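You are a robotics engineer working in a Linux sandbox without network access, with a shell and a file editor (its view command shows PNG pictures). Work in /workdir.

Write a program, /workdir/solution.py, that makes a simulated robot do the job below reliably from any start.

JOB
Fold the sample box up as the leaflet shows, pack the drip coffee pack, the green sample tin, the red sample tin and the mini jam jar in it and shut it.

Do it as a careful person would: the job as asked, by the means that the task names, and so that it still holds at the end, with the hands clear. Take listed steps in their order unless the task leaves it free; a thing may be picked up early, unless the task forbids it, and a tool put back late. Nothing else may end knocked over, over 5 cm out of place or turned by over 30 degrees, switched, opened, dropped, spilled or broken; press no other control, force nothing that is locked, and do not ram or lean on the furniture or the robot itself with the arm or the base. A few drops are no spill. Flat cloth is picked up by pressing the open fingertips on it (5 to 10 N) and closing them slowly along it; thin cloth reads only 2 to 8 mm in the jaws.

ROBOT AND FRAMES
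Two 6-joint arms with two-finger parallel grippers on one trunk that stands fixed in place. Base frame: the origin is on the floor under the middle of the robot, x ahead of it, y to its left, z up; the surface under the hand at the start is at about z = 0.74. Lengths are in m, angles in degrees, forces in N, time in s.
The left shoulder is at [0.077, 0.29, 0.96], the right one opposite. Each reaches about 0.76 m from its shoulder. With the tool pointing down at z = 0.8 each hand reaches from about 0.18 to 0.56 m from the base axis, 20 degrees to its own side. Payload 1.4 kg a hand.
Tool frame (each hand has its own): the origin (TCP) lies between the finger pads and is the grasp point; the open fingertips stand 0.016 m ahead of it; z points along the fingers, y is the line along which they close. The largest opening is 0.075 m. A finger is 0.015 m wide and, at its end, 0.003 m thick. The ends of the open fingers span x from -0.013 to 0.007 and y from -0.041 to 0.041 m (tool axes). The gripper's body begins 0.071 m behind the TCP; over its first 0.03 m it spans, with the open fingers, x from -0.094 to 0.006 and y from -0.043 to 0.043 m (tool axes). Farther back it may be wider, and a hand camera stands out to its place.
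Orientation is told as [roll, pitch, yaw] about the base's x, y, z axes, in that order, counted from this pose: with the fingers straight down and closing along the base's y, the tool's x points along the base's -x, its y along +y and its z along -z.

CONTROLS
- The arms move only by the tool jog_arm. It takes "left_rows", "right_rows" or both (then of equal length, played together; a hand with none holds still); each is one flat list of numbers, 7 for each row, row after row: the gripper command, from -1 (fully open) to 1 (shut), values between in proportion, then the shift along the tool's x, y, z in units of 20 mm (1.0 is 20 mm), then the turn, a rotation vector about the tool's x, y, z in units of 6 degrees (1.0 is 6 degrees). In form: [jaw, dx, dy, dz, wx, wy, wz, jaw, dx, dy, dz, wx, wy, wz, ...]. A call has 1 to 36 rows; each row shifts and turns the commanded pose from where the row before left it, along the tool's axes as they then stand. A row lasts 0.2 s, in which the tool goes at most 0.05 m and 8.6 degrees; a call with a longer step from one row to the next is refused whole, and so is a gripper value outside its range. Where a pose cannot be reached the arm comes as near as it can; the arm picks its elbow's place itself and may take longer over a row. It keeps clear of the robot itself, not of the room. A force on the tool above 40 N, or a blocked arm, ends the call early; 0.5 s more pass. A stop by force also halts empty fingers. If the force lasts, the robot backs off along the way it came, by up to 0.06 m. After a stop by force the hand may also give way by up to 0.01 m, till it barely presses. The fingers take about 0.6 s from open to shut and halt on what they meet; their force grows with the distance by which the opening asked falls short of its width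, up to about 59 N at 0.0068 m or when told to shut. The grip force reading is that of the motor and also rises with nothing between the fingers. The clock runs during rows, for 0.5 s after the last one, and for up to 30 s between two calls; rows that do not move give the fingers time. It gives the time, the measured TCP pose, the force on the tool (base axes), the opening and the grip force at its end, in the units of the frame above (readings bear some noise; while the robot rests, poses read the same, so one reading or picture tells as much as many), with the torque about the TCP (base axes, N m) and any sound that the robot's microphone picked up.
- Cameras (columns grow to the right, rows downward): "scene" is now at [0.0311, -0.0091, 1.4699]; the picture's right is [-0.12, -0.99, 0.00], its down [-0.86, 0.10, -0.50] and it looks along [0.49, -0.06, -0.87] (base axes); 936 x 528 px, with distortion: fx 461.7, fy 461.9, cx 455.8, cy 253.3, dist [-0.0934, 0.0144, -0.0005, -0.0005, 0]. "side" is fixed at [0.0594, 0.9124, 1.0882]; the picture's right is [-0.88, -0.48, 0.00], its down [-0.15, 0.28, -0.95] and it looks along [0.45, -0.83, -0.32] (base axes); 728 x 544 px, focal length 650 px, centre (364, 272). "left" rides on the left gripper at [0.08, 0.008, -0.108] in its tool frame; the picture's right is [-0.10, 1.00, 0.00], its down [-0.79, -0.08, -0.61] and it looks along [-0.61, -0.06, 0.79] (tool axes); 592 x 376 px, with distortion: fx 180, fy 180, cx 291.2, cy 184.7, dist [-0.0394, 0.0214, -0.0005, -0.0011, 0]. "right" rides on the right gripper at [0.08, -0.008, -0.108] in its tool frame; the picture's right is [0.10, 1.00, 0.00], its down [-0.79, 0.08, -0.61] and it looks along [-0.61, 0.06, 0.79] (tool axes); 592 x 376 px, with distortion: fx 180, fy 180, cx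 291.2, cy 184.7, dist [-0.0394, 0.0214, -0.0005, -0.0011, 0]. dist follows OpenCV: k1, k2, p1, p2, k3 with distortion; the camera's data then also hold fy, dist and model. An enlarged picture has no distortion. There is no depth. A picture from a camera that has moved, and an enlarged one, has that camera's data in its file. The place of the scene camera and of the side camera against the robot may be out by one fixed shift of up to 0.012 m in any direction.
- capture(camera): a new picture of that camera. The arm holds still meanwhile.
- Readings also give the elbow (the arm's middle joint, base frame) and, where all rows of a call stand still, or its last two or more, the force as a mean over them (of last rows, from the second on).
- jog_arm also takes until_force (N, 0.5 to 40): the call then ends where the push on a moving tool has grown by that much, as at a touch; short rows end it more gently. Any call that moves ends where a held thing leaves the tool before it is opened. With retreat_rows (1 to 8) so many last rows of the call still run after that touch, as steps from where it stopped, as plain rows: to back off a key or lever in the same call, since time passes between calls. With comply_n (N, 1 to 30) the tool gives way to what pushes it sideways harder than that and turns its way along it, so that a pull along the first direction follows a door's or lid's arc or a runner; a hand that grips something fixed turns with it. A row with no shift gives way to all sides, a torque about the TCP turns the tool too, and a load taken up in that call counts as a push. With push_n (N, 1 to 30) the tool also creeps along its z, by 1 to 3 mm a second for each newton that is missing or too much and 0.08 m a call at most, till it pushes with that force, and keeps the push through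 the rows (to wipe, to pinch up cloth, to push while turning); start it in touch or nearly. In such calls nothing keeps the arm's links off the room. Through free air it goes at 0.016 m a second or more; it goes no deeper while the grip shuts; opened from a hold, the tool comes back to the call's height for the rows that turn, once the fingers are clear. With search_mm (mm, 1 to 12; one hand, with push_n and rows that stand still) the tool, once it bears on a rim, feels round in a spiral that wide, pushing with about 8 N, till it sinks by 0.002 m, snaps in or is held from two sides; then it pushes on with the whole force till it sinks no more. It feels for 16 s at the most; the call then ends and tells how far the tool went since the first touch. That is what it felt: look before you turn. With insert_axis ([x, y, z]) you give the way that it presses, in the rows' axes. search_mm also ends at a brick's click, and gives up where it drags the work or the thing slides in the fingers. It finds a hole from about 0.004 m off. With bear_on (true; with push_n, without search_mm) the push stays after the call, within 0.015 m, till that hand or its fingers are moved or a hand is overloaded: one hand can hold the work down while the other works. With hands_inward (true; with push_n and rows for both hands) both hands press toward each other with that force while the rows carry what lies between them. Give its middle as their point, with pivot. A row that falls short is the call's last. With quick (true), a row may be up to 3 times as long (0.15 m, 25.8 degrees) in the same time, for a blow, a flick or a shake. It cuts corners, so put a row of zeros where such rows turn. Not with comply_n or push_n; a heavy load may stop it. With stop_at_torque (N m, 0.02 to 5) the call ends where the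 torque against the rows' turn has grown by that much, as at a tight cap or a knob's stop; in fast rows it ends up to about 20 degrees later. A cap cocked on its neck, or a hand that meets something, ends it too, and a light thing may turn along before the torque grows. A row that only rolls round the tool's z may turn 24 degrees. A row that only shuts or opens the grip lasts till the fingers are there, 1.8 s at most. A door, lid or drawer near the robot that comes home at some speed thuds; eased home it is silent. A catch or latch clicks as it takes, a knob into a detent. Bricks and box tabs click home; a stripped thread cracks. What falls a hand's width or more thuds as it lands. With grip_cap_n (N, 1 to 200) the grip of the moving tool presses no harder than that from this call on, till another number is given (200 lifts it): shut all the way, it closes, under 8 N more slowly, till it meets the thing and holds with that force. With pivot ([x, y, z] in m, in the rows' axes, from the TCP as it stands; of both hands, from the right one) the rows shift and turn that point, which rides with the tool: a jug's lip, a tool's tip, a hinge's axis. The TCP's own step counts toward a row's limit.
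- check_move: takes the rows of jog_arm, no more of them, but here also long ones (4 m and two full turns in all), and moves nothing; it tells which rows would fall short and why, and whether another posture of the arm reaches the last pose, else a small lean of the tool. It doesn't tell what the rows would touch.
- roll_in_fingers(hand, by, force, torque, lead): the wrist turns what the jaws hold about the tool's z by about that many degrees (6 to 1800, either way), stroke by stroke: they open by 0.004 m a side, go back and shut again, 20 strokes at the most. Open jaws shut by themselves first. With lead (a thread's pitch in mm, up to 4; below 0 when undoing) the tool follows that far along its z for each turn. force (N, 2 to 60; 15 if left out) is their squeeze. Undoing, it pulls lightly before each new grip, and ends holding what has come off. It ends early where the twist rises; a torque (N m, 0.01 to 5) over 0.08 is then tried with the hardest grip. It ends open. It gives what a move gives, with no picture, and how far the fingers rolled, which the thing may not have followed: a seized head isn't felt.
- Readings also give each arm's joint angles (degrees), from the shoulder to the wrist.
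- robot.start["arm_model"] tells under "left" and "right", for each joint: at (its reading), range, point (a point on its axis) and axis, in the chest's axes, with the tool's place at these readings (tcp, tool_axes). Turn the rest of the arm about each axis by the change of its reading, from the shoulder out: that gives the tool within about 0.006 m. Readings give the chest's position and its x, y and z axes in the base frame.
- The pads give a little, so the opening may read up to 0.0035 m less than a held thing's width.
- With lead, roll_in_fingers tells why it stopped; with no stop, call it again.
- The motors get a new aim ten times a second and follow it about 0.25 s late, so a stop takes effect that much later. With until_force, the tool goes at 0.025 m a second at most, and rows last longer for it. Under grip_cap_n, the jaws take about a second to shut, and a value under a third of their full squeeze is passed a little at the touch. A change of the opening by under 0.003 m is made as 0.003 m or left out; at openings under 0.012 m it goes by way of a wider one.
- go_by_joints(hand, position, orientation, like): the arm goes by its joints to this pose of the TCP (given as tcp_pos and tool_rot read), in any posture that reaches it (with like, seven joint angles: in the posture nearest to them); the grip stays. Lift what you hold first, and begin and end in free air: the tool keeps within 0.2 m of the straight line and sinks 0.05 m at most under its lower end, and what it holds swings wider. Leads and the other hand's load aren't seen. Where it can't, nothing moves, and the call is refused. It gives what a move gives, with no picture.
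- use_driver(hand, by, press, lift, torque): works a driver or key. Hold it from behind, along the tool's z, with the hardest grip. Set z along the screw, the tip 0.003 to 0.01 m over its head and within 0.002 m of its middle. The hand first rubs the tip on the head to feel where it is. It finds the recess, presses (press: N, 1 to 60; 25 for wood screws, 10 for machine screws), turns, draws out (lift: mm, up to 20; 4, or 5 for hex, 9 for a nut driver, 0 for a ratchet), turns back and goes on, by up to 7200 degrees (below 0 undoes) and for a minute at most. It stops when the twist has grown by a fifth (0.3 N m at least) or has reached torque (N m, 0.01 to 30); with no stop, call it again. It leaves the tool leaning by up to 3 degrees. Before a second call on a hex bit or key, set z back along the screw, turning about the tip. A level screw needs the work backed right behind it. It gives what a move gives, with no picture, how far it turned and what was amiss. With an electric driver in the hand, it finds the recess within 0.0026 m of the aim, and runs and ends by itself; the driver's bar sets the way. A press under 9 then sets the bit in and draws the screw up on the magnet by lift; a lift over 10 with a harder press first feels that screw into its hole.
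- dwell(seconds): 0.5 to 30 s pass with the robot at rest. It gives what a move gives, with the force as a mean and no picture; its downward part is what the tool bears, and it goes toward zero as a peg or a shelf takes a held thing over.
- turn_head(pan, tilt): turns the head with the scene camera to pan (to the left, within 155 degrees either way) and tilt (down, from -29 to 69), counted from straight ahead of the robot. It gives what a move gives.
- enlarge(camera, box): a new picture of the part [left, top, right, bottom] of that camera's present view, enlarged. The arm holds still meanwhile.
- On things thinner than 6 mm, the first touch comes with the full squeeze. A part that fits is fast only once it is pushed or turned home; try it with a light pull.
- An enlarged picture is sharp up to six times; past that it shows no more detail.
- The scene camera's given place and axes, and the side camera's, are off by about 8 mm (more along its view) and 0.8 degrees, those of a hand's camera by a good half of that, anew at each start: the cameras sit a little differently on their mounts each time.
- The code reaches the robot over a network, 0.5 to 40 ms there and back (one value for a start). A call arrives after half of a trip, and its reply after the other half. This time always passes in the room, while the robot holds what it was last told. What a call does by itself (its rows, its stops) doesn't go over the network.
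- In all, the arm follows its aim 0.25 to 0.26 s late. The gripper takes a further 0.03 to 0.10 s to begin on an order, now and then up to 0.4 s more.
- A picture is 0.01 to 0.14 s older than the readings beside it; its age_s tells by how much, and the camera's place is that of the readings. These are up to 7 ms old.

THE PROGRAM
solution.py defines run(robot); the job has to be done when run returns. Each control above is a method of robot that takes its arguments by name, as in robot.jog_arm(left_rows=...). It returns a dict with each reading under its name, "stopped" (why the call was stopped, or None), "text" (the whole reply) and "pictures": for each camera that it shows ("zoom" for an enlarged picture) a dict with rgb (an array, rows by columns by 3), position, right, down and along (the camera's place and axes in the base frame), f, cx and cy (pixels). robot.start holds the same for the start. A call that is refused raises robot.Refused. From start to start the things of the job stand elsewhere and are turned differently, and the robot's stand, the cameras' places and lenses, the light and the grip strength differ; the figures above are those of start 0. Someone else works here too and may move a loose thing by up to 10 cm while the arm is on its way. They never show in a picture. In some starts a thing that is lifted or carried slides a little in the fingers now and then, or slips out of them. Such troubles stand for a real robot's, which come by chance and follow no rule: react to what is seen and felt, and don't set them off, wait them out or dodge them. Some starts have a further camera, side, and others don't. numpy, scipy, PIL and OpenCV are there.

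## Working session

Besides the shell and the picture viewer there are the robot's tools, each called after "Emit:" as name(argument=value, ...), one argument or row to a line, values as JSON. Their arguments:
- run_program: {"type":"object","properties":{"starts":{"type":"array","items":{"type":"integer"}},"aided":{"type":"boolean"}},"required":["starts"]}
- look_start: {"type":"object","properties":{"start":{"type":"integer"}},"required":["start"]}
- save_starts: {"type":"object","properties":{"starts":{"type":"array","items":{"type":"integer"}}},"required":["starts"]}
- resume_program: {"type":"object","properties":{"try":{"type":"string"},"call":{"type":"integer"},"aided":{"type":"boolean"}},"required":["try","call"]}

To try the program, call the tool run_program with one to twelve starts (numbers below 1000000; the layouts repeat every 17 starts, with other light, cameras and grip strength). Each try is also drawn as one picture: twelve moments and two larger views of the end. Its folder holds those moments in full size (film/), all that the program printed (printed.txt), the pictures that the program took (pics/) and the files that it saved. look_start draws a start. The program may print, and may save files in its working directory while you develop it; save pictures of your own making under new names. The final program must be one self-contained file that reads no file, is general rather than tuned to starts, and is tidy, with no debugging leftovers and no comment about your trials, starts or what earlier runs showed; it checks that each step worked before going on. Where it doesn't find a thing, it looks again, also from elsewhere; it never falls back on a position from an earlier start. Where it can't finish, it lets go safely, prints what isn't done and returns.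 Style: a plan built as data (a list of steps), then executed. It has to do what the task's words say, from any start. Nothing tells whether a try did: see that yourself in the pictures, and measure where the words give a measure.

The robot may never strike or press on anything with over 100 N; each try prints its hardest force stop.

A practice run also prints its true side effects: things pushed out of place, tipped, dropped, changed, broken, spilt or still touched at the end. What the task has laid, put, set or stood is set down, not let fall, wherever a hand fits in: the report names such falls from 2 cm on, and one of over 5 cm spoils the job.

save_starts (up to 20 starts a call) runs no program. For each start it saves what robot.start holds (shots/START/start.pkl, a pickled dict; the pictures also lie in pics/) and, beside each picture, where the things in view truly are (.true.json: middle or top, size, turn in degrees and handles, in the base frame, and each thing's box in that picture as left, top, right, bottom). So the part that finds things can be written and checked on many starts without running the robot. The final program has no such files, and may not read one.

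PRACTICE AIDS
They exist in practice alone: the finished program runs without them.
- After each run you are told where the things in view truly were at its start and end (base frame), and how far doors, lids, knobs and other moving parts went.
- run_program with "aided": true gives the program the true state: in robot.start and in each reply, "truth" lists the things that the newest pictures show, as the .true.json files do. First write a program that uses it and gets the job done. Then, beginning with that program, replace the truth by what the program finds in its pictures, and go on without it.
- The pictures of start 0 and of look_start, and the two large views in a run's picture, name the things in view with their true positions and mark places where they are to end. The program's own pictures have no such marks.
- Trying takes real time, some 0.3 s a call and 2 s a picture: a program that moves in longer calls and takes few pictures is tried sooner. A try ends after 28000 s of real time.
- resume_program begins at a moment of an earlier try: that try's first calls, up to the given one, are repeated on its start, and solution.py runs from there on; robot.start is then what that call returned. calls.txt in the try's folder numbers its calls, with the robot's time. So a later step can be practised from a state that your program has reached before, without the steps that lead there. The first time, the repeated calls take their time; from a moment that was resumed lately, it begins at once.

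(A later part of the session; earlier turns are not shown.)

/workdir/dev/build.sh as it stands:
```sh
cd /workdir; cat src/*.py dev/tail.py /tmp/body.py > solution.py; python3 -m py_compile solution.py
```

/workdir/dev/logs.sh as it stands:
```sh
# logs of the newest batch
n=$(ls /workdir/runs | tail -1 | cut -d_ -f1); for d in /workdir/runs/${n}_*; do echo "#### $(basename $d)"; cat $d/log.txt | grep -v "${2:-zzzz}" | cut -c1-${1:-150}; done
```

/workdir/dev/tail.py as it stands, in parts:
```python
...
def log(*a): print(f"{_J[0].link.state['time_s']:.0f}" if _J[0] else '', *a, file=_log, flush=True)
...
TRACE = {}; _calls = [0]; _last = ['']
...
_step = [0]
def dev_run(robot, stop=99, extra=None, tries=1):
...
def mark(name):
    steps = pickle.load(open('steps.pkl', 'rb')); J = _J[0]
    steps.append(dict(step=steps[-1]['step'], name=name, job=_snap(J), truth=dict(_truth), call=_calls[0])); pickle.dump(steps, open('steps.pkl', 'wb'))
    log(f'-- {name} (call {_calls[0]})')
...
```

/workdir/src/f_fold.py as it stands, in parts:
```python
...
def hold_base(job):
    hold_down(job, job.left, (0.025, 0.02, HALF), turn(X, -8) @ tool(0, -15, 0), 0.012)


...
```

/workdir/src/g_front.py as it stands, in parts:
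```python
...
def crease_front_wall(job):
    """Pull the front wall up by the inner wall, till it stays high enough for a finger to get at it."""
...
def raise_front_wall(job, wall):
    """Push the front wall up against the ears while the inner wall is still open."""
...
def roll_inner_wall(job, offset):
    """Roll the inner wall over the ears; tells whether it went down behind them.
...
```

```bash
cd /workdir && cat src/f_fold.py src/g_front.py
```

```text
# ------------------------------------------------------------------ folding the panels

def span(length, inset, angle, roll):
    """Opening at which the outer finger holds a panel at an angle, the inner one `inset` inside its crease."""
    if angle - roll < 90:
        return length * cos(angle - roll) + inset * cos(roll) + HALF
    return (inset * sin(angle) + HALF) / sin(angle - roll)


def stroke(hand, plane, length, angle, lean, top, last_roll=40, dwell=5, press=22):
    """Bend a panel up by one stroke, to `top` at the most.

    The inner finger pins the card beside the crease.  The outer one closes on the panel's
    edge and lifts it as the hand rolls about the inner fingertip."""
    flat = angle < 13
    angle = 0 if flat else angle
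    grip = 15 if flat else 12
    roll = first_roll = -2.3 if flat else np.interp(angle, [13, 35, 70], [-0.5, 1, 12])
    inset = min(0.045, (OPEN - 0.0055 - length * cos(angle - roll)) / cos(roll))
    aim = Aim(plane.at(-inset, HALF), plane.axes(roll, lean), OPEN, -plane.outer)
    hand.insist(aim.raised(0.008))
    hand.settle()

    def pressing(force, share):
        return hand.bearable(aim.but(force=-force * Z, torque=np.cross(share * OPEN * plane.out, -force * Z), rows=2))

    hand.insist(pressing(7, 0.5), pressing(press + 2, 0.5 * flat))
    hand.trim = np.zeros(6)
    aim = aim.but(tip=hand.tip(aim.finger))
    inset = np.clip(-plane.of(aim.tip)[0], inset - 0.004, inset + 0.002)
    hand.insist(pressing(press + 2, 0.5 * flat).but(width=span(length, inset, angle, roll), squeeze=0.008, rows=4), rest=3, grip=grip)
    if flat:
        inset = np.clip(hand.width - length - HALF, inset - 0.006, inset)
    edge = length * sin(angle - roll) - inset * sin(roll)

    def bending(roll, angle, least):
        width = span(length, inset, angle, roll)
        return hand.bearable(aim.but(axes=plane.axes(roll, lean), width=width, force=-press * Z,
                                     squeeze=np.clip(width - least, 0, 0.007)))

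    aims = []
    for roll in first_roll + (last_roll - first_roll) * np.array([0.17, 0.34, 0.5, 0.64, 0.77, 0.89, 1]):
        angle = np.clip(roll + np.degrees(np.arcsin(min(1, (inset * sin(roll) + edge) / length))), angle, roll + 75)
        aims.append(bending(roll, min(angle, top), span(length, inset, top, roll)))
        if angle > top - 8 or not hand.solve(aims[-1].but(axes=plane.axes(roll + 6, lean))):
            break
    if hand.move(*aims, step=0.02, swing=8, grip=grip) and (angle - roll > 42 or angle > top - 8):
        least = span(length, inset, top, roll)
        hand.move(*[bending(roll, a, least - 0.003) for a in np.linspace(min(angle, top), top, 6)[1:]], step=0.02, rest=2, grip=18)
        if dwell and hand.width < least + 0.004:
            hand.link.wait(dwell)
    width, back = hand.width, max(first_roll, 4)
    aim = aim.but(tip=hand.tip(aim.finger))
    opening = [aim.but(axes=plane.axes(roll - (roll - back) * k / 8, lean), width=width + (OPEN - width) * k / 4, force=-11 * Z)
               for k in range(1, 5)]
    aim = aim.but(axes=plane.axes(back, lean))
    hand.insist(*opening, aim.but(force=-8 * Z), aim, aim.raised(0.008), step=0.02, rest=0)


def fold(job, name, goal, top, along=0.0, lean=0, **options):
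    """Fold a panel up with the left hand till it stays at `goal` or more."""
    def over(box):
        plane = Plane(box, name, along)
        return Aim(plane.at(0.005, 0.075), plane.axes(0, lean))

    for _ in range(14):
        job.watch(job.left, over, {name: (0, 110)})
        if job.box.angle[name] >= goal:
            return
        if not bring_back(job):
            stroke(job.left, Plane(job.box, name, along), length_of(name), job.box.angle[name], lean, top, **options)
    raise Trouble(f"the {name} does not stay up")


def hold_down(job, hand, place, axes, width, force=20):
    """Press the card to the table, so that the other hand can work on it."""
    def landing(box):
        return Aim(box.at(*place), box.axes @ axes, width)

    job.watch(hand, lambda box: landing(box).raised(0.075))
    if bring_back(job):
        job.watch(hand, lambda box: landing(box).raised(0.075))
    aim = landing(job.box)
    hand.insist(aim.raised(0.01), aim.but(force=-4 * Z, rows=2))
    hand.insist(hand.bearable(aim.but(tip=hand.tip(), force=-force * Z)), step=0.015)


def hold_base(job):
    hold_down(job, job.left, (0.025, 0.02, HALF), turn(X, -8) @ tool(0, -15, 0), 0.012)


def fold_ear(job, side, end, goal):
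    """Sweep an ear in with one finger; a back ear is then pinched flat to its wall, to set it."""
    name, s, e = f"{side} {end} ear", 1 if side == "right" else -1, 1 if end == "back" else -1
    hand = job.left if end == "back" else job.right
    sweeping = turn(Y, 6 * s) @ tool(0, -30 * (e < 0), 90)
    pinching = turn(X, -16) @ tool(0, 0, 90)

    def aim(box, out, inward, axes=sweeping, finger=-s, width=0.045, push=(0, 0), height=0.01, **more):
        """`out` runs from the ear's crease along its wall, `inward` toward the box's middle."""
        lead = 0 if axes is pinching else 0.0065 if e > 0 else 0.016
        return Aim(box.at(s * (0.0865 - inward), e * (0.076 + lead + out), height), box.axes @ axes, width, finger,
                   box.axes @ [-s * push[1], e * push[0], 0], **more)

    for attempt in range(5):
        job.watch(hand, lambda box: aim(box, 0.034, -0.02, height=0.075), {name: (0, 130 if attempt or job.box.angle[name] > 20 else 20)})
        angle, at = job.box.angle[name], partial(aim, job.box)
        if angle >= goal:
            return
        if angle < 45 or end == "front":
            hand.insist(at(0.034, -0.02, height=0.013))
            hand.settle(0.004)
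            hand.trim = np.zeros(6)
            arc = [at(*0.034 * ray(a), push=2.2 * ray(a + 90)) for a in range(15, 91, 15)]
            hand.move(at(0.034, -0.005), *arc, at(-0.006, 0.034, push=(-2.2, 0)), at(-0.019, 0.031, push=(-2.4, 0)), step=0.02, rest=2)
            if end == "front":
                job.link.wait(5)
            hand.insist(at(-0.002, 0.034, push=(-1.2, 0)), at(0.012, 0.034, push=(-0.5, 0)), at(0.028, 0.03), step=0.025, rest=0)
        if end == "back":
            at = partial(at, axes=pinching, finger=s, width=0.055, height=0.014)
            hand.insist(at(0.042, 0.032))
            hand.settle(0.004)
            hand.trim = np.zeros(6)
            hand.move(at(0.01, 0.03, push=(-2, 0)), at(-0.02, 0.03, push=(-2.5, 0)), step=0.02)
            hand.move(at(-0.02, 0.028, width=0.034, push=(-2, 0), rows=2), at(-0.02, 0.012, width=0.014, push=(-1, 0), rows=3), rest=4, grip=10)
            job.link.wait(5)
            hand.insist(at(-0.02, 0.03, rows=3), at(0.022, 0.03), rest=0)
        hand.let_go()
    raise Trouble(f"the {name} does not stay in")


def fold_back_ears(job):
    hold_down(job, job.right, (0, -0.15 if job.box.angle["front wall"] < 20 else -0.035, HALF), tool(0, -28, 90), OPEN)
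    for side in ("right", "left"):
        fold_ear(job, side, "back", 85)
    job.right.let_go()


def check_back_ears(job):
    """Fold the back ears in again if a hand has pushed them out, for they would stop the back wall."""
    ears = dict.fromkeys(("left back ear", "right back ear"), (60, 112))
    job.watch(job.left, lambda box: Aim(box.at(0, 0.11, 0.085), box.axes @ tool(0, 0, 90)), ears)
    if min(job.box.angle[name] for name in ears) < 85:
        fold_back_ears(job)
        job.park(job.right)


def fold_front_ears(job):
    hold_base(job)
    for side in ("right", "left"):
        fold_ear(job, side, "front", 60)
    job.left.let_go()
    job.park(job.right)


# ---------------------------------------------------------------------- the front wall

class FrontWall:
    """Aims for the right hand on the front wall, which stands at `wall` degrees while the
    inner wall points to `inner` degrees; `reach` is measured along the inner wall."""

    def __init__(self, box):
        self.plane = Plane(box, "front wall", -0.02)

    @staticmethod
    def spot(wall, inner, reach, gap):
        """A place on the inner wall's outer face."""
        return 0.0504 * ray(wall) + 0.0066 * ray(0.3 * wall + 0.7 * inner) + reach * ray(inner) - gap * ray(inner + 90)

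    def pinching(self, wall, inner, pull=0, width=0.003, squeeze=OPEN, **more):
        """The inner wall lies between the fingers, which pull the front wall up."""
        plane = self.plane
        return Aim(plane.at(*self.spot(wall, inner, 0.025, HALF)), plane.axes(inner - 90, -15), width, plane.outer,
                   plane.way(*pull * ray((wall + inner) / 2 + 90)), squeeze=squeeze, **more)

    def propping(self, wall, tilt, push, width=0.0, gap=0.004):
        """The outer finger pushes the front wall."""
        plane = self.plane
        return Aim(plane.at(*0.038 * ray(wall) - gap * ray(wall + 90)), plane.axes(-tilt, -10), width, plane.outer,
                   plane.way(*push * ray(wall + 90)))

    def rolling(self, wall, inner, push):
        """The inner finger pushes the inner wall down, while the front wall is kept at its angle:
        by the outer finger's support, or else by the inner finger's drag."""
        plane, normal = self.plane, ray(wall + 90)
        u, z = tip = self.spot(wall, inner, np.interp(inner, (140, 175), (0.041, 0.031)), 0.002)
        across = 0.03 * ray(wall) - 0.003 * normal - tip
        tilt = np.clip(-np.degrees(np.arctan2(across[1], across[0])), 15, 60)
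        width = (tip @ normal + 0.003) / -(ray(-tilt) @ normal)
        force = push * ray(inner + 90)
        lack = 0.2 - (u * force[1] - z * force[0])
        support = plane.way(*max(lack, 0) / 0.03 * normal)
        return Aim(plane.at(u, z), plane.axes(-tilt, -12), width, -plane.outer,
                   plane.way(*force) + np.clip(-lack / z, 0, 3) * plane.out + support, np.cross(plane.way(*width * ray(-tilt)), support))

    def astride(self, height, width, tilt=2, press=0, **more):
        """The fingers stand on both sides of the double wall."""
        plane = self.plane
        return Aim(plane.at(0.003, height), plane.axes(-tilt, -15), width, plane.outer, -press * Z, **more)


def crease_front_wall(job):
    """Pull the front wall up by the inner wall, till it stays high enough for a finger to get at it."""
    hand = job.right
    for _ in range(5):
        job.watch(hand, lambda box: FrontWall(box).pinching(0, 42, 0, 0.05, 0).but(tip=box.at(-0.02, -0.215, 0.06)),
                  {"front wall": (0, 95), "wall top": (4, 70)})
        wall, front = job.box.angle["front wall"], FrontWall(job.box)
        if wall > 24:
            return wall
        inner = wall + job.box.angle["wall top"] + job.box.angle["inner wall"]
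        u, z = front.spot(wall, inner, 0.047, HALF) - 0.024 * ray(max(42, inner))
        under = front.pinching(0, 42, 0, 0.05, 0).but(tip=front.plane.at(u, max(z, 0.003)))
        hand.insist(under.but(tip=under.tip + front.plane.way(0.04, 0.002)))
        hand.settle(0.003)
        hand.insist(under, step=0.012)
        hand.trim = np.zeros(6)
        hand.insist(front.pinching(wall + 3, 42, 1, 0.02, 0, rows=3), front.pinching(wall + 3, 42, 1, rows=3), rest=5, grip=15)
        hand.follow([front.pinching(*row, 3) for row in ((25, 58), (45, 69), (66, 84))], tolerance=0.006, tries=2)
        job.link.wait(3)
        free = front.pinching(36, 63, 0, 0.025, 0, rows=3)
        hand.insist(front.pinching(50, 72, 1.5), front.pinching(36, 63), free, free.but(tip=free.tip - 0.045 * free.axes[:, 2]), rest=0)
    raise Trouble("the front wall does not come up")


def raise_front_wall(job, wall):
    """Push the front wall up against the ears while the inner wall is still open."""
    hand, front = job.right, FrontWall(job.box)
    near = front.propping(wall, np.interp(wall, (30, 75), (52, 68)), 0, gap=0.014)
    hand.insist(near.but(tip=near.tip - 0.07 * near.axes[:, 2], rows=6), near)
    hand.settle(0.003)
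    hand.trim = np.zeros(6)
    props = [(50, 58, 2), (65, 64, 4), (78, 70, 5), (80, 73, 5, 0.055)]
    return hand.follow([front.propping(*row) for row in props if row[0] > min(wall, 70)], NONE, 0.003, 0.02, tries=2, grip=200)


def roll_inner_wall(job, offset):
    """Roll the inner wall over the ears; tells whether it went down behind them.

    It has to press the side walls upright by their ears.  Where these jam, the front wall is rocked."""
    hand, front = job.right, FrontWall(job.box)
    plane, inner = front.plane, 120
    rolls = [(80, push) for push in (1, 2, 3, 4, 5, 7, 9, 11)] + [(80, 4), (70, 4), (72, 6), (78, 9), (82, 11), (86, 13)] * 5
    for wall, push in rolls:
        aim = front.rolling(wall, inner + 12, push)
        hand.insist(aim.but(tip=aim.tip + offset, rows=2), rest=0, step=0.02)
        u, z = plane.of(hand.tip(-plane.outer))
        if z < 0.038:
            hand.follow([front.astride(0.018, 0.034, 15, 4)], NONE, 0.005, 0.008, tries=2)
            return True
        inner = min(range(120, 215), key=lambda angle: abs(plane.of(front.rolling(wall, angle, 0).tip)[1] - z))
        lag = plane.of(front.rolling(wall, inner, 0).tip)[0] - u
        offset = np.clip(offset + 0.6 * lag * plane.out, -0.02, 0.02)
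    return False


def latch_front_wall(job):
    """Pinch the inner wall upright and stroke it down till its tabs click; tells whether they did."""
    hand, front, heard = job.right, FrontWall(job.box), job.link.clicks
    front.plane.origin = front.plane.at(front.plane.of(hand.tip(front.plane.outer))[0] - 0.003, 0)
    for tilt, grip in ((-2, 20), (-4, 25), (3, 25), (-8, 30), (0, 35), (-2, 20)):
        hand.follow([front.astride(0.012, 0.03, tilt, 6, rows=2)], NONE, 0.005, 0.008, tries=2)
        hand.insist(front.astride(0.012, 0.01, tilt, squeeze=OPEN, rows=4), rest=5, grip=grip)
        if hand.width < 0.0075:
            break
        if hand.width < 0.0135 and job.link.clicks < heard + 2:
            hand.insist(front.astride(0.012, 0.02, tilt, rows=2), front.astride(0.027, 0.02, tilt, rows=2))
            hand.insist(front.astride(0.027, 0.01, tilt, squeeze=OPEN, rows=4), rest=8, grip=5)
            hand.insist(front.astride(0.02, 0.01, tilt, 18, squeeze=OPEN, rows=4), rest=2)
        if job.link.clicks >= heard + 2:
            return True
    return False


def close_front_wall(job):
    hand = job.right
    for _ in range(5):
        hold_base(job)
        caught = roll_inner_wall(job, raise_front_wall(job, crease_front_wall(job)))
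        job.left.let_go()
        job.park(job.left)
        latched = caught and latch_front_wall(job)
        free = hand.here(width=0.035 if latched else OPEN, rows=4)
        hand.insist(hand.here(), free, free.raised(0.08))
        job.park(hand)
        job.box.angle.update({"front wall": 50, "wall top": 36, "inner wall": 15})
        if latched:
            job.box.angle.update({"front wall": 90, "wall top": 80, "inner wall": 100, "right wall": 89, "left wall": 89,
                                  "right front ear": 90, "left front ear": 90})
            return
    raise Trouble("the front wall's tabs do not click home")
```

```bash
cd /workdir && for s in 4 5; do echo "#### $s"; sed -n '/== 9 /,$p' runs/119_start$s/log.txt | grep -v "arm was blocked" | cut -c1-200 | head -48; done
```

```text
#### 4
282 == 9 fold the back ears in (call 219, real 303) [0.407 0.151 y-3 t0 L=79 R=76]
285   fit [1. 3.] 0 err [-2.3 -1.7] 1.0  (0.1s)
292   fit [ 1.7 -1. ] -0 err [-0.6 -2.7] 0.9 RBe=-1/0 (0.1s)
313   fit [-0.4  0.2] 0 err [-1.  -2.5] 0.9 RBe=95/95 (0.4s)
317   fit [-2.2  2.5] -0 err [-3.2 -0. ] 0.9 LBe=-2/-1 (0.1s)
338   fit [ 0.8 -1.1] -0 err [-2.4 -1.1] 0.8 LBe=94/93 (0.3s)
340 == 10 fold the front ears in (call 260, real 380) [0.407 0.151 y-3 t0 L=79 R=77 LBe=93 RBe=95]
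343   fit [-0.8  1. ] 0 err [-3.2 -0.1] 0.8  (0.1s)
350   fit [ 2.8 -0.4] 0 err [-0.4 -0.5] 1.0 RFe=-2/-0 (0.1s)
366   fit [-3.5  0.5] -1 err [-2.9 -1. ] 0.5 RFe=79/77 (0.3s)
369   fit FAILED [0.406 0.152 y-3 t0 L=79 R=77 RFe=77 LBe=93 RBe=95]
370   fit [0.2 1.5] 0 err [-2.7  0.4] 0.7 LFe=-2/-1 (0.1s)
387   fit [-0.2 -0.1] -0 err [-2.9  0.3] 0.6 LFe=74/76 (0.3s)
391 == 11 crease the wall top (call 304, real 442) [0.406 0.152 y-3 t0 L=78 R=77 LFe=76 RFe=77 LBe=93 RBe=95]
394   fit [ 1.4 -1.2] -0 err [-1.5 -0.9] 0.5 T=4/-0 (0.3s)
406   fit [-0.6 -1.6] -0 err [-2.1 -1.4] 0.4 T=9/4 (0.3s)
418   fit [ 0.1 -0.4] -0 err [-1.  -1.8] 0.4 T=13/6 I=0/7 (0.3s)
431   fit [0.7 0.7] 0 err [-1.2 -1.1] 0.4 T=20/8 I=0/13 (0.3s)
431 == 12 close the front wall (call 335, real 486) [0.406 0.151 y-3 t0 L=78 R=77 LFe=76 RFe=76 LBe=93 RBe=95 T=8 I=13]
435   fit [-1.9 -1.6] -0 err [-3.1 -2.8] 0.2 T=21/8 I=0/13 (0.1s)
441   fit [ 0.6 -0.7] -0 err [-2.5 -0.5] 1.2 F=0/0 T=19/8 I=0/13 (0.7s)
460   fit [-0.8 -1.9] 0 err [-3.3 -2.4] 1.2 F=33/32 T=23/9 I=0/14 (0.7s)
498   fit [ 6.5 62.6] -3 err [-3.8 -0.8] 0.4 T=35/17 (0.5s)
500   fit [-0.1  0.5] 0 err [-3.9 -0.2] 0.5 T=33/17 (0.1s)
503   fit [ 3.2 -0.7] -0 err [-0.7 -0.9] 0.3 T=30/17 (0.1s)
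513   fit [0.3 3.3] -0 err [-1.5 -1.7] 0.5 T=30/17 (0.1s)
516   fit [-1.4  2.3] 0 err [-2.9  0.5] 0.6 T=27/17 (0.1s)
522   fit [-2.2 -1.5] -0 err [-5.  -0.9] 0.5 F=49/52 T=34/17 (0.7s)
557    !! stopped in row 7 (right hand): the held thing left the tool roll_inner_wall
559    !! stopped in row 2 (right hand): the held thing left the tool roll_inner_wall
602 FAILED Trouble('the right hand cannot reach [0.391, 0.078, 0.762]') [('close_front_wall', 1628), ('latch_front_wall', 1608), ('follow', 860), ('insist', 813), ('move', 789)] [0.402 0.150 y-1 t0 L=
612   fit [-17.2   4.6] -1 err [-0.2  0.7] 0.8 I=10/73 (0.6s)
615   fit [-1.7 -3.3] -0 err [-1.9 -2.7] 0.8 I=10/73 (0.5s)
625   fit [-1.4 -0.6] -1 err [-0.1 -0.6] 0.3 T=34/28 I=10/73 (0.5s)
629   fit [-2.3  1.8] -0 err [-2.4  1.2] 0.2 T=35/28 I=10/73 (0.6s)
635   fit [ 0.2 -3.6] 0 err [-2.2 -2.4] 0.3 F=58/53 T=76/28 I=10/73 (0.7s)
648    !! stopped in row 2 (right hand): the held thing left the tool roll_inner_wall
707   fit FAILED [0.419 0.205 y-6 t0 L=79 R=77 LFe=74 RFe=73 LBe=92 RBe=94 F=22 T=28 I=73]
709   fit FAILED [0.419 0.205 y-6 t0 L=79 R=77 LFe=74 RFe=73 LBe=92 RBe=94 F=22 T=28 I=73]
712   fit [ 4.7 40.2] -3 err [ -9.5 -22.2] 1.7 F=43/22 T=35/28 I=15/73 RFe=81/73 (0.4s)
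714   fit [ 4.4 17.8] -0 err [-5.  -4.4] 1.3 F=38/22 T=34/28 I=15/73 RFe=80/73 (0.5s)
717   fit FAILED [0.419 0.205 y-6 t0 L=79 R=77 LFe=74 RFe=73 LBe=92 RBe=94 F=22 T=28 I=73]
718   fit FAILED [0.419 0.205 y-6 t0 L=79 R=77 LFe=74 RFe=73 LBe=92 RBe=94 F=22 T=28 I=73]
721   fit [ -0.8 -10.6] 0 err [ -5.8 -15. ] 1.5 F=33/22 T=35/28 I=15/73 RFe=80/73 (0.1s)
723   fit [ 9.1 12.7] -1 err [ 3.2 -2.3] 0.9 F=32/22 T=36/28 I=15/73 RFe=80/73 (0.5s)
734   fit [4.  4.8] -1 err [ 2.3 -2.2] 0.3 F=31/19 T=36/28 I=15/73 RFe=79/73 (0.5s)
738   fit [-5.8  0.5] 0 err [-3.5 -1.7] 0.3 F=31/19 T=36/28 I=16/73 (0.5s)
744   fit [1.5 0.8] 0 err [-2. -1.] 0.4 F=17/19 T=69/28 I=16/73 (0.7s)
#### 5
266 == 9 fold the back ears in (call 201, real 298) [0.419 0.143 y-2 t0 L=79 R=80]
268   fit [0.1 1.8] -0 err [-9.8  4.7] 0.9  (0.1s)
276   fit [ 2.2 -3.8] -0 err [-7.5  1. ] 0.8 RBe=-2/-1 (0.1s)
298   fit [-1.  -0.7] -0 err [-8.5  0.3] 0.8 RBe=95/95 (0.3s)
301   fit [-2.1  3.9] 0 err [-10.6   4.2] 0.8 LBe=-3/-1 (0.1s)
324   fit [ 1.1 -1.2] 0 err [-9.5  3. ] 0.9 LBe=96/95 (0.3s)
326 == 10 fold the front ears in (call 244, real 381) [0.419 0.143 y-2 t0 L=79 R=80 LBe=95 RBe=95]
329   fit [-1.1  1.1] -0 err [-10.6   4.2] 0.8  (0.1s)
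336   fit [ 3.2 -0.1] 0 err [-7.4  4. ] 0.9 RFe=-2/-1 (0.1s)
352   fit [-0.2  1.1] -0 err [-6.6  4.1] 0.5 RFe=78/77 (0.3s)
356   fit [-4.2  2. ] -0 err [-10.7   6.2] 0.5 LFe=-1/-1 (0.1s)
372   fit [ 0.6 -3.6] 0 err [-10.2   2.6] 0.7 LFe=79/75 (0.3s)
377 == 11 crease the wall top (call 286, real 442) [0.418 0.144 y-2 t0 L=76 R=80 LFe=75 RFe=77 LBe=95 RBe=95]
380   fit [1.9 0.1] -0 err [-8.2  2.7] 0.5 T=0/-0 (0.3s)
393   fit [ 0.2 -1.6] -0 err [-8.   3.1] 0.5 T=8/7 (0.3s)
406   fit [-0.7 -2.8] 0 err [-8.8  3.3] 0.5 T=12/11 (0.3s)
420   fit [ 0.3 -2.1] -0 err [-7.5  3.1] 0.5 T=17/14 (0.3s)
420 == 12 close the front wall (call 320, real 489) [0.417 0.137 y-2 t0 L=76 R=80 LFe=75 RFe=77 LBe=95 RBe=95 T=14 I=3]
424   fit [-2.1 -2.1] -0 err [-9.6  1.1] 0.5  (0.1s)
431   fit [1.5 1.6] -0 err [-9.1  6.7] 0.4 F=1/0 T=15/14 (0.7s)
448   fit [-1.1 -2.5] 0 err [-10.2   4.2] 0.7 F=34/32 T=19/16 (0.8s)
452    !! stopped in row 10 (right hand): force 40 N raise_front_wall
470    !! stopped in row 3 (right hand): the held thing left the tool latch_front_wall
498   fit FAILED [0.395 0.219 y-3 t0 L=72 R=75 LFe=74 RFe=76 LBe=94 RBe=95 F=10 T=7 I=6]
499   fit FAILED [0.395 0.219 y-3 t0 L=72 R=75 LFe=74 RFe=76 LBe=94 RBe=95 F=10 T=7 I=6]
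502   fit FAILED [0.395 0.219 y-3 t0 L=72 R=75 LFe=74 RFe=76 LBe=94 RBe=95 F=10 T=7 I=6]
505   fit FAILED [0.395 0.219 y-3 t0 L=72 R=75 LFe=74 RFe=76 LBe=94 RBe=95 F=10 T=7 I=6]
508   fit FAILED [0.395 0.219 y-3 t0 L=72 R=75 LFe=74 RFe=76 LBe=94 RBe=95 F=10 T=7 I=6]
510   fit FAILED [0.395 0.219 y-3 t0 L=72 R=75 LFe=74 RFe=76 LBe=94 RBe=95 F=10 T=7 I=6]
513   fit FAILED [0.395 0.219 y-3 t0 L=72 R=75 LFe=74 RFe=76 LBe=94 RBe=95 F=10 T=7 I=6]
513 FAILED Trouble('the box is lost from sight') [('close_front_wall', 1624), ('hold_base', 1435), ('hold_down', 1426), ('watch', 1014)] [0.395 0.219 y-3 t0 L=72 R=75 LFe=74 RFe=76 LBe=94 RBe=95 F=10 
523   fit FAILED [0.395 0.219 y-3 t0 L=72 R=75 LFe=74 RFe=76 LBe=94 RBe=95 F=10 T=7 I=6]
524   fit FAILED [0.395 0.219 y-3 t0 L=72 R=75 LFe=74 RFe=76 LBe=94 RBe=95 F=10 T=7 I=6]
527   fit FAILED [0.395 0.219 y-3 t0 L=72 R=75 LFe=74 RFe=76 LBe=94 RBe=95 F=10 T=7 I=6]
530   fit FAILED [0.395 0.219 y-3 t0 L=72 R=75 LFe=74 RFe=76 LBe=94 RBe=95 F=10 T=7 I=6]
533   fit FAILED [0.395 0.219 y-3 t0 L=72 R=75 LFe=74 RFe=76 LBe=94 RBe=95 F=10 T=7 I=6]
535   fit FAILED [0.395 0.219 y-3 t0 L=72 R=75 LFe=74 RFe=76 LBe=94 RBe=95 F=10 T=7 I=6]
538   fit FAILED [0.395 0.219 y-3 t0 L=72 R=75 LFe=74 RFe=76 LBe=94 RBe=95 F=10 T=7 I=6]
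538 FAILED Trouble('the box is lost from sight') [('close_front_wall', 1624), ('hold_base', 1435), ('hold_down', 1426), ('watch', 1014)] [0.395 0.219 y-3 t0 L=72 R=75 LFe=74 RFe=76 LBe=94 RBe=95 F=10 
```

```bash
cd /workdir && for s in 1 2 7 12; do echo "#### $s"; sed -n '/== 12 /,/== 13/p' runs/119_start$s/log.txt | cut -c1-170 | head -28; done; cat src/a_model.py | sed -n 1,241p | grep -n "class Plane" -A48
```

```text
#### 1
404 == 12 close the front wall (call 312, real 463) [0.402 0.132 y5 t0 L=78 R=77 LFe=75 RFe=74 LBe=95 RBe=94 T=16 I=2]
407   fit [-1.9  0.4] 0 err [ -1.3 -13.2] -0.1 LFe=86/75 (0.1s)
413   fit [-1.4 -0.3] -0 err [ -2.7 -10.4] -0.2 F=1/-0 T=15/16 LFe=85/75 (0.7s)
432   fit [ 0.3 -2.9] -0 err [ -2.5 -13.4] -0.3 F=34/33 T=19/17 LFe=85/75 (0.7s)
492   fit [-4.3 36.9] -1 err [  1.3 -14.4] 0.1 T=34/42 I=12/4 (0.1s)
493   fit [-1.6  1.8] -0 err [ -0.4 -12.6] 0.0 T=33/42 I=11/4 (0.1s)
496   fit [ 1.4 -1.1] -0 err [  1.  -13.7] -0.1 T=33/42 I=11/4 (0.1s)
507   fit [1.9 1.1] -0 err [  0.3 -12.9] 0.1 T=33/42 I=11/4 (0.1s)
510   fit [-0.7  0.2] -0 err [ -0.4 -12.8] 0.0 T=32/42 I=11/4 (0.1s)
516   fit [-0.3 -0.2] -0 err [ -0.8 -13. ] -0.1 F=55/53 T=38/42 I=11/4 (0.7s)
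569    !! stopped in row 2 (right hand): force 40 N latch_front_wall
580    !! heard: click, click latch_front_wall
586 == 13 set the box for packing (call 465, real 711) [0.403 0.136 y7 t0 L=89 R=89 LFe=90 RFe=90 LBe=94 RBe=93 F=90 T=80 I=100]
#### 2
572 == 12 close the front wall (call 463, real 663) [0.402 0.164 y2 t0 L=80 R=76 LFe=75 RFe=74 LBe=92 RBe=94 T=15 I=3]
575   fit [-3.1 -0.4] 0 err [  3.8 -10.4] -0.9  (0.1s)
581   fit [-0.8 -1. ] -0 err [ 2.  -6.4] -0.9 F=0/0 T=17/15 (0.7s)
586    !! stopped in row 5 (right hand): force 40 N crease_front_wall
601   fit [-7.  14.7] -1 err [ 0.9 -6.6] -0.1 F=23/22 T=20/16 (0.7s)
620   fit [-3.2 19.5] -1 err [ 1.7 -6.2] 0.0 F=22/22 T=22/16 (0.8s)
637   fit [-2.1 18.3] -1 err [ 2.6 -5.9] -0.5 F=22/22 T=21/16 (0.7s)
657   fit [-3.  18.2] -0 err [ 2.7 -6.7] -0.8 F=22/22 T=22/16 (0.7s)
668    !! row 1 (row 1: the arm would meet the other arm crease_front_wall
675 FAILED Trouble('the front wall does not come up') [('close_front_wall', 1625), ('crease_front_wall', 1569)] [0.382 0.259 y-1 t0 L=78 R=76 LFe=74 RFe=74 LBe=92 RBe=94 
685   fit [-1.9 22.4] 1 err [ 2.8 -9.2] -0.8 RFe=73/64 (0.1s)
688   fit [8.1 1.1] -0 err [10.9 -8.1] -0.9 RFe=73/64 (0.1s)
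700   fit [4.1 4.6] 0 err [ 14.3 -10.3] -0.9 RFe=72/62 (0.1s)
704   fit [-10.2   3.2] -0 err [ 4.2 -7.1] -0.9 RFe=69/62 (0.1s)
709   fit [-3.1  1.7] 0 err [ 1.1 -5.3] -0.8 F=15/15 T=17/16 RFe=68/62 (0.7s)
726   fit [ 1.2 -2. ] -0 err [ 2.3 -7.4] -0.9 F=32/31 T=21/16 RFe=68/74 (0.7s)
748    !! stopped in row 2 (right hand): the arm was blocked (hand on something outside) roll_inner_wall
750    !! stopped in row 7 (right hand): the arm was blocked (hand on something outside) roll_inner_wall
753    !! stopped in row 7 (right hand): the arm was blocked (hand on something outside) roll_inner_wall
755    !! stopped in row 7 (right hand): the arm was blocked (hand on something outside) roll_inner_wall
770    !! stopped in row 3 (right hand): the held thing left the tool latch_front_wall
781    !! heard: click, click latch_front_wall
786 == 13 set the box for packing (call 629, real 943) [0.396 0.161 y0 t0 L=89 R=89 LFe=90 RFe=90 LBe=91 RBe=94 F=90 T=81 I=98]
#### 7
453 == 12 close the front wall (call 349, real 518) [0.404 0.142 y-1 t0 L=80 R=78 LFe=76 RFe=76 LBe=95 RBe=96 T=12 I=2]
457   fit [-1.8 -1.5] -0 err [-2.3  1.2] -0.1  (0.1s)
463   fit [0.4 1.3] -0 err [-2.9  4.4] -0.2 F=0/-0 T=12/12 (0.8s)
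483   fit [-1.3 -1.7] -0 err [-3.2  2.7] -0.3 F=35/35 T=18/14 (0.7s)
545   fit [ 4.2 39.4] -3 err [-1.1  2.1] -0.2 T=34/42 I=13/4 (0.3s)
547   fit [0.3 1.4] 0 err [-0.8  3.5] -0.1 T=32/42 I=12/4 (0.1s)
550   fit [ 1.6 -1. ] -0 err [0.8 2.5] -0.2 T=34/42 I=12/4 (0.1s)
560   fit [1.4 2.7] -0 err [1.6 1.7] -0.2 T=34/41 I=12/4 (0.1s)
563   fit [-2.4  3. ] 0 err [-0.8  4.7] -0.0 T=30/41 I=12/4 (0.1s)
569   fit [-1.3 -1.9] -0 err [-2.1  2.8] -0.2 F=56/55 T=37/41 I=12/4 (0.7s)
600    !! stopped in row 1 (right hand): the held thing left the tool latch_front_wall
621    !! stopped in row 2 (right hand): force 40 N latch_front_wall
631    !! heard: click, click latch_front_wall
636 == 13 set the box for packing (call 503, real 760) [0.405 0.141 y-2 t0 L=89 R=89 LFe=90 RFe=90 LBe=94 RBe=96 F=90 T=80 I=99]
#### 12
366 == 12 close the front wall (call 282, real 420) [0.407 0.151 y-2 t0 L=76 R=76 LFe=74 RFe=75 LBe=93 RBe=94 T=14 I=3]
369   fit [-1.4  0.1] -0 err [-3.5 -6.1] 0.4  (0.1s)
376   fit [ 1.3 -3. ] -0 err [-2.2 -2.1] 0.2 F=0/0 T=16/14 (0.7s)
395   fit [-2. -0.] 0 err [-4.2 -2.1] 0.3 F=34/33 T=19/16 (0.7s)
419    !! stopped in row 2 (right hand): the arm was blocked (hand on something outside) roll_inner_wall
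446    !! heard: click, click latch_front_wall
452 == 13 set the box for packing (call 349, real 536) [0.406 0.141 y-3 t0 L=89 R=89 LFe=90 RFe=90 LBe=92 RBe=93 F=90 T=80 I=99]
220:class Plane:
221-    """The upright plane across a crease: u runs outward from the crease, z upward."""
222-
223-    def __init__(self, box, name, along=0.0):
224-        panel = PANELS[name]
225-        self.origin = box.at(*(panel.hinge + along * np.abs(panel.axis)))
226-        self.out = box.axes @ panel.outward
227-        self.outer = int(panel.outward.sum())     # the finger on the outer side
228-
229-    def way(self, u, z):
230-        return u * self.out + z * Z
231-
232-    def at(self, u, z):
233-        return self.origin + self.way(u, z)
234-
235-    def of(self, point):
236-        return np.array([self.out, Z]) @ (point - self.origin)
237-
238-    def axes(self, roll, lean=0):
239-        """Tool axes for closing in the plane; roll lifts the outer finger, lean tips the hand sideways."""
240-        across = self.outer * self.out
241-        return turn(np.cross(self.out, Z), roll) @ np.c_[np.cross(Z, across), across, -Z] @ turn(Y, lean)
```

```bash
cd /workdir && sed -n '/^PANELS/,/^NAMES/p' src/a_model.py; sed -n '/^class Box/,/^class Plane/p' src/a_model.py; python3 -c "import mujoco" ; cat > /tmp/body.py <<'E'
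TRACE['close the front wall']=('L R LFe RFe F T I',[1,2])
def run(robot):
    def extra(job):
        _step[0]='close the front wall'
        hold_base(job)
        w=crease_front_wall(job); mark('raise')
        log('caught', roll_inner_wall(job, raise_front_wall(job, w)))
    dev_run(robot,0,extra)
E
sh dev/build.sh
```

```text
PANELS = blank()
NAMES = list(PANELS)
class Box:
    """Where the box lies and how far each crease is folded."""

    def __init__(self, place, yaw, angle=None):
        self.centre = np.r_[place[:2], TABLE + HALF]
        self.yaw = yaw
        self.angle = dict(angle or dict.fromkeys(NAMES, 0.0))

    def copy(self):
        return Box(self.centre, self.yaw, self.angle)

    @property
    def axes(self):
        return turn(Z, self.yaw)

    def near(self, other, distance, degrees):
        return np.linalg.norm(self.centre - other.centre) < distance and abs(self.yaw - other.yaw) < degrees

    def at(self, x, y, z=0.0):
        return self.centre + self.axes @ [x, y, z]

    def of(self, points):
        return (points - self.centre) @ self.axes

    def frames(self):
        """Rotation and shift of each panel, from the flat blank to the base frame."""
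        found = {"base": (self.axes, self.centre)}
        for name in NAMES[1:]:
            panel = PANELS[name]
            axes, shift = found[panel.parent]
            fold = turn(panel.axis, self.angle[name])
            found[name] = axes @ fold, shift + axes @ (panel.hinge - fold @ panel.hinge)
        return np.array([f[0] for f in found.values()]), np.array([f[1] for f in found.values()])

    def outlines(self):
        return [p.outline @ axes.T + shift for p, axes, shift in zip(PANELS.values(), *self.frames())]


def first_hit(frames, eye, points, skip):
    """For the rays from `eye` through `points`: how far behind each point the nearest
    panel other than `skip` lies (inf for none), and that panel's index."""
    rays = points - eye
    far = np.linalg.norm(rays, axis=1)
    depth = np.full((len(NAMES), len(points)), np.inf)
    for i, (panel, axes, shift) in enumerate(zip(PANELS.values(), *frames)):
        start, way = (eye - shift) @ axes, rays @ axes
        share = -start[2] / np.where(np.abs(way[:, 2]) < 1e-9, 1e-9, way[:, 2])
        hit = (share > 0) & (skip != i) & panel.holds(start + share[:, None] * way)
        depth[i, hit] = (share[hit] - 1) * far[hit]
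    return depth.min(0), depth.argmin(0)



class Plane:
```

Emit:
resume_program(
  try="119_start1",
  call=312,
  aided=true,
)

```text
start 1: the program ran to its end; ended at 480 s after 68 calls; force stops 0; side effects: sb box is still touched; sb box inner is still touched; picture: runs/120_start1/film.png
truly, at the start (base frame, m): sample box middle [0.365, 0.077, 0.741], turned 9.0 degrees; drip coffee pack middle [0.269, -0.268, 0.754], turned -153.0 degrees; sample box inside top [0.365, 0.079, 0.743], turned 9.0 degrees; sample tin middle [0.543, -0.178, 0.754], turned -13.0 degrees; sample tin middle [0.379, -0.226, 0.754], turned 1.0 degrees; mini jam jar middle [0.284, -0.163, 0.757], turned 156.0 degrees; sample box left side middle [0.255, 0.06, 0.741], turned to 0.0 degrees (shut 90.0, open 0.0); sample box inner wall middle [0.389, -0.082, 0.741], turned to 0.0 degrees (shut 90.0, open 0.0); sample box left front ear middle [0.271, -0.044, 0.741], turned to -0.0 degrees (shut 90.0, open 0.0); sample box left back ear middle [0.239, 0.163, 0.741], turned to 0.0 degrees (shut 90.0, open 0.0); sample box wall top middle [0.385, -0.054, 0.741], turned to -0.0 degrees (shut 90.0, open 0.0); sample box front wall middle [0.381, -0.026, 0.741], turned to -0.0 degrees (shut 90.0, open 0.0); sample box back wall middle [0.349, 0.18, 0.741], turned to -0.0 degrees (shut 90.0, open 0.0); sample box left lid wing middle [0.234, 0.266, 0.741], turned to 0.0 degrees (shut 90.0, open 0.0); sample box right side middle [0.475, 0.094, 0.741], turned to 0.0 degrees (shut 90.0, open 0.0); sample box lid middle [0.334, 0.278, 0.741], turned to 0.0 degrees (shut 90.0, open 0.0)
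truly, at the end (base frame, m): sample box middle [0.402, 0.13, 0.741], turned 5.0 degrees; drip coffee pack middle [0.3, -0.299, 0.754], turned -180.0 degrees; sample box inside top [0.402, 0.131, 0.743], turned 5.0 degrees; sample tin middle [0.552, -0.304, 0.755], turned -13.0 degrees; sample tin middle [0.476, -0.266, 0.755], turned 2.0 degrees; mini jam jar middle [0.396, -0.307, 0.757], turned 156.0 degrees; sample box wall top middle [0.409, 0.055, 0.792], turned to 73.6 degrees (shut 90.0, open 0.0); sample box front wall middle [0.409, 0.051, 0.767], turned to 90.7 degrees (shut 90.0, open 0.0); sample box inner wall middle [0.406, 0.082, 0.795], turned to 10.9 degrees (shut 90.0, open 0.0); sample box left front ear middle [0.345, 0.062, 0.769], turned to 116.9 degrees (shut 90.0, open 0.0); sample box right back ear middle [0.456, 0.209, 0.769], turned to 93.5 degrees (shut 90.0, open 0.0); sample box back wall middle [0.393, 0.234, 0.741], turned to 0.0 degrees (shut 90.0, open 0.0); sample box right side middle [0.491, 0.138, 0.767], turned to 84.1 degrees (shut 90.0, open 0.0); sample box left back ear middle [0.334, 0.197, 0.769], turned to 94.5 degrees (shut 90.0, open 0.0); sample box right front ear middle [0.47, 0.073, 0.769], turned to 116.6 degrees (shut 90.0, open 0.0); sample box left side middle [0.313, 0.122, 0.767], turned to 84.1 degrees (shut 90.0, open 0.0)
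truly, parts that move: sample box left side turns from 90 (shut) to 0 (open) degrees: 0 at the start, 0 to 137 on the way, 84.1 at the end; sample box inner wall turns from 90 (shut) to 0 (open) degrees: 0 at the start, 0 to 15.9 on the way, 10.9 at the end; sample box left front ear turns from 90 (shut) to 0 (open) degrees: -0 at the start, -5 to 129.4 on the way, 116.9 at the end; sample box left back ear turns from 90 (shut) to 0 (open) degrees: 0 at the start, -5 to 163.3 on the way, 94.5 at the end; sample box wall top turns from 90 (shut) to 0 (open) degrees: -0 at the start, -0.1 to 73.6 on the way, 73.6 at the end; sample box front wall turns from 90 (shut) to 0 (open) degrees: -0 at the start, -0 to 96.5 on the way, 90.7 at the end; sample box back wall turns from 90 (shut) to 0 (open) degrees: -0 at the start, -0.5 to 0.1 on the way, 0 at the end; sample box left lid wing turns from 90 (shut) to 0 (open) degrees: 0 at the start, 0 to 0 on the way, 0 at the end
```

```bash
cd /workdir && sh dev/logs.sh 150 | head -90; sed -n '/^def blank/,/^PANELS/p' src/a_model.py
```

```text
#### 120_start1
404 resumed /workdir/runs/119_start1/steps.pkl close the front wall 0.0
404 == 12 close the front wall (call 312, real 344) [0.402 0.132 y5 t0 L=78 R=77 LFe=75 RFe=74 LBe=95 RBe=94 T=16 I=2]
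407   fit [-2.5 -0.5] 0 err [ -2.  -14.1] -0.2 LFe=86/75 (0.1s)
413   fit [-0.4 -0.5] -0 err [ -2.4 -11.5] -0.3 F=1/0 T=16/16 LFe=85/75 (0.8s)
415      r crease [-170   45] [-203    7] w50 g0 [ 2 12] 0 L=78 R=77 LFe=75 RFe=74 F=0 T=16 I=2
416      r crease [-132   42] [-165    5] w50 g1 [ 2 12] 0 L=78 R=77 LFe=75 RFe=74 F=1 T=16 I=3
419      r crease [-148   31] [-155   22] w12 g1 [ 2 12] 0 L=78 R=77 LFe=75 RFe=74 F=7 T=24 I=6
420      r crease [-140   46] [-142   45] w2 g18 [ 2 12] 0 L=78 R=77 LFe=75 RFe=74 F=23 T=27 I=7
421      r crease [-126   64] [-128   63] w2 g19 [ 2 12] 0 L=78 R=77 LFe=75 RFe=74 F=43 T=21 I=4
422      r crease [-103   78] [-105   77] w2 g19 [ 2 12] 0 L=74 R=74 LFe=81 RFe=80 F=64 T=17 I=2
428      r crease [-132  105] [-154   94] w24 g0 [ 2 12] 0 L=74 R=74 LFe=75 RFe=74 F=33 T=17 I=4
430   fit [ 0.1 -1. ] 0 err [ -2.3 -12.5] -0.3 F=34/33 T=19/17 LFe=85/75 (0.9s)
430 -- raise (call 335)
434      r raise_ [-118   13] [-121   10] w5 g0 [ 2 12] 0 L=74 R=74 LFe=75 RFe=74 F=33 T=17 I=4
435      r raise_ [-107   26]  w0 g42 [ 2 12] 0 L=74 R=74 LFe=75 RFe=74 F=42 T=17 I=4
436      r raise_ [-97  35]  w0 g42 [ 2 12] 0 L=73 R=72 LFe=79 RFe=78 F=61 T=17 I=4
437      r raise_ [-89  39]  w0 g41 [ 2 12] 0 L=73 R=72 LFe=84 RFe=84 F=74 T=17 I=4
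437      r raise_ [-89  39]  w0 g42 [ 2 12] 0 L=73 R=72 LFe=84 RFe=84 F=74 T=17 I=4
439      r raise_ [-72  85] [-88  33] w54 g0 [ 2 12] 0 L=73 R=72 LFe=88 RFe=88 F=85 T=20 I=4
440      r raise_ [-72  90] [-87  37] w54 g0 [ 2 12] 0 L=73 R=72 LFe=87 RFe=87 F=84 T=20 I=4
441      r roll_i [-57  93] [-85  41] w60 g0 [ 2 12] 0 L=73 R=72 LFe=92 RFe=93 F=88 T=25 I=7
442      r roll_i [-64  91] [-92  39] w60 g0 [ 2 12] 0 L=73 R=72 LFe=90 RFe=90 F=86 T=26 I=7
443      r roll_i [-66  88] [-96  34] w62 g0 [ 2 12] 0 L=73 R=72 LFe=88 RFe=88 F=85 T=26 I=8
444      r roll_i [-65  78] [-98  25] w63 g1 [ 2 12] 0 L=73 R=72 LFe=92 RFe=93 F=88 T=28 I=8
444      r roll_i [-55  68] [-90  27] w55 g1 [ 2 12] 0 L=74 R=73 LFe=108 RFe=108 F=95 T=37 I=11
446      r roll_i [-52  64] [-87  32] w48 g2 [ 2 12] 0 L=74 R=74 LFe=114 RFe=114 F=96 T=46 I=13
446      r roll_i [-51  64] [-86  35] w45 g3 [ 2 12] 0 L=75 R=75 LFe=117 RFe=117 F=96 T=49 I=13
447      r roll_i [-51  63] [-86  34] w45 g4 [ 2 12] 0 L=76 R=76 LFe=118 RFe=118 F=96 T=52 I=13
449      r roll_i [-51  62] [-86  35] w44 g0 [ 2 12] 0 L=76 R=76 LFe=119 RFe=120 F=96 T=52 I=13
450      r roll_i [-52  62] [-83  35] w41 g0 [ 2 12] 0 L=75 R=76 LFe=121 RFe=123 F=96 T=53 I=13
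451      r roll_i [-52  61] [-84  34] w42 g1 [ 2 13] 0 L=75 R=75 LFe=122 RFe=122 F=96 T=53 I=12
452      r roll_i [-51  62] [-86  33] w45 g4 [ 2 13] 0 L=75 R=75 LFe=122 RFe=122 F=96 T=54 I=12
452      r roll_i [-52  62] [-88  34] w46 g5 [ 2 13] 0 L=75 R=76 LFe=122 RFe=122 F=96 T=54 I=12
453      r roll_i [-50  62] [-88  36] w46 g5 [ 2 13] 0 L=76 R=76 LFe=123 RFe=123 F=96 T=55 I=12
455      r roll_i [-51  61] [-87  35] w45 g0 [ 2 13] 0 L=76 R=76 LFe=123 RFe=123 F=96 T=56 I=12
456      r roll_i [-52  61] [-84  36] w41 g0 [ 2 13] 0 L=76 R=76 LFe=122 RFe=121 F=96 T=56 I=10
457      r roll_i [-54  61] [-85  34] w41 g2 [ 2 13] 0 L=76 R=76 LFe=121 RFe=120 F=96 T=56 I=10
458      r roll_i [-54  62] [-89  34] w45 g4 [ 2 13] 0 L=76 R=76 LFe=119 RFe=119 F=95 T=56 I=10
459      r roll_i [-53  61] [-89  34] w45 g5 [ 2 13] 0 L=77 R=77 LFe=121 RFe=121 F=95 T=59 I=10
460      r roll_i [-52  61] [-90  36] w45 g5 [ 2 13] 0 L=77 R=77 LFe=121 RFe=121 F=95 T=59 I=10
461      r roll_i [-51  61] [-88  36] w44 g0 [ 2 13] 0 L=78 R=78 LFe=122 RFe=122 F=96 T=59 I=10
462      r roll_i [-52  62] [-83  37] w40 g0 [ 2 13] 0 L=77 R=78 LFe=119 RFe=119 F=95 T=58 I=10
463      r roll_i [-54  62] [-87  33] w43 g2 [ 2 13] 0 L=77 R=78 LFe=117 RFe=117 F=94 T=58 I=10
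464      r roll_i [-54  62] [-88  34] w44 g4 [ 2 13] 0 L=78 R=78 LFe=116 RFe=116 F=94 T=59 I=10
465      r roll_i [-53  61] [-88  35] w44 g4 [ 2 13] 0 L=78 R=78 LFe=118 RFe=118 F=94 T=60 I=10
467      r roll_i [-52  60] [-90  35] w46 g5 [ 2 13] 0 L=80 R=80 LFe=119 RFe=119 F=94 T=63 I=11
468      r roll_i [-52  59] [-87  36] w42 g0 [ 2 13] 0 L=81 R=81 LFe=119 RFe=119 F=94 T=64 I=11
469      r roll_i [-52  59] [-84  36] w39 g0 [ 2 13] 0 L=80 R=81 LFe=119 RFe=119 F=94 T=64 I=11
470      r roll_i [-52  60] [-86  34] w43 g2 [ 2 13] 0 L=80 R=80 LFe=118 RFe=118 F=94 T=64 I=11
472      r roll_i [-53  60] [-87  34] w43 g4 [ 2 13] 0 L=80 R=81 LFe=118 RFe=118 F=93 T=65 I=11
472      r roll_i [-52  60] [-87  35] w43 g5 [ 2 13] 0 L=81 R=81 LFe=118 RFe=118 F=93 T=66 I=11
473      r roll_i [-51  59] [-88  36] w43 g5 [ 2 13] 0 L=81 R=81 LFe=119 RFe=119 F=93 T=66 I=11
475      r roll_i [-51  59] [-87  36] w42 g0 [ 2 13] 0 L=82 R=82 LFe=119 RFe=119 F=93 T=67 I=11
476      r roll_i [-52  59] [-83  35] w39 g0 [ 2 13] 0 L=82 R=82 LFe=119 RFe=119 F=93 T=67 I=11
477      r roll_i [-53  59] [-86  32] w43 g2 [ 2 13] 0 L=82 R=82 LFe=118 RFe=118 F=93 T=67 I=10
478      r roll_i [-54  59] [-88  33] w43 g4 [ 2 13] 0 L=82 R=82 LFe=116 RFe=115 F=91 T=69 I=10
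479      r roll_i [-53  59] [-88  35] w43 g4 [ 2 13] 0 L=82 R=82 LFe=117 RFe=116 F=91 T=70 I=11
480      r roll_i [-52  58] [-89  35] w43 g5 [ 2 13] 0 L=84 R=84 LFe=117 RFe=117 F=91 T=74 I=11
480 caught False
def blank():
    """The panels of the blank, parents first."""
    def across(parent, near, far, width, end=None):
        end = end or width
        return Panel(parent, (0, near), (0, np.sign(near)),
                     [(-width, near), (width, near), (end, far), (-end, far)])

    panels = {"base": Panel(None, (0, 0), (0, 1), [(-86.5, -79), (86.5, -79), (86.5, 79), (-86.5, 79)]),
              "front wall": across("base", -79, -129.4, 88),
              "wall top": across("front wall", -129.4, -136, 84.4),
              "inner wall": across("wall top", -136, -183.3, 84.4, 81.1),
              "back wall": across("base", 79, 129.5, 88),
              "lid": across("back wall", 129.5, 277.8, 82.6),
              "flap": across("lid", 277.8, 319.5, 77, 65.5)}
    wall = np.array([(86.5, -76), (137, -76), (137, 76), (86.5, 76)])
    ear = np.array([(90, 76), (135.1, 76), (135.1, 114.2), (125.3, 134.3), (90, 134.3)])
    wing = np.array([(81.5, 136.3), (90.2, 138), (99, 143), (106.4, 151.9), (115.1, 165),
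                     (124.2, 181.7), (124.2, 254.6), (81.5, 271)])
    for side, s in (("right", 1), ("left", -1)):
        panels[side + " wall"] = Panel("base", (86.5 * s, 0), (s, 0), wall * (s, 1))
        panels[side + " wing"] = Panel("lid", (81.5 * s, 205), (s, 0), wing * (s, 1))
        for end, e in (("back", 1), ("front", -1)):
            panels[f"{side} {end} ear"] = Panel(side + " wall", (112 * s, 76 * e), (0, e), ear * (s, e))
    return panels


PANELS = blank()
```

```bash
cd /workdir && grep -ho " [LR]=1[3-9][0-9]" runs/*/log.txt runs/*/printed.txt 2>/dev/null | sort | uniq -c | sort -k2 | tr '\n' ';'; echo; grep -l " [LR]=1[3-9][0-9]" runs/*/log.txt | tr '\n' ' '; ls; ls dev; ls runs | head -3; ls NOTES* notes* 2>/dev/null
```

```text
      1  L=131;      1  L=135;      1  L=136;      1  R=132;      1  R=133;      6  R=134;      6  R=135;      1  R=136;      2  R=137;      2  R=138;      1  R=139;
runs/024_start12/log.txt runs/025_start12/log.txt runs/026_start12/log.txt runs/027_start12/log.txt runs/028_start12/log.txt __pycache__
dev
log.txt
m.png
m0.png
m1.png
m2.png
pics
runs
shots
solution.py
src
start0
build.sh
dry.py
fitarm.py
fitk.py
geom0.py
k.py
kin.py
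last.sh
lib0.py
lib1.py
logs.sh
mock.py
mont.py
ops1.py
pnp.py
rect.py
sub.py
tail.py
top.py
vt.py
002_start0
003_start1
004_start12
```

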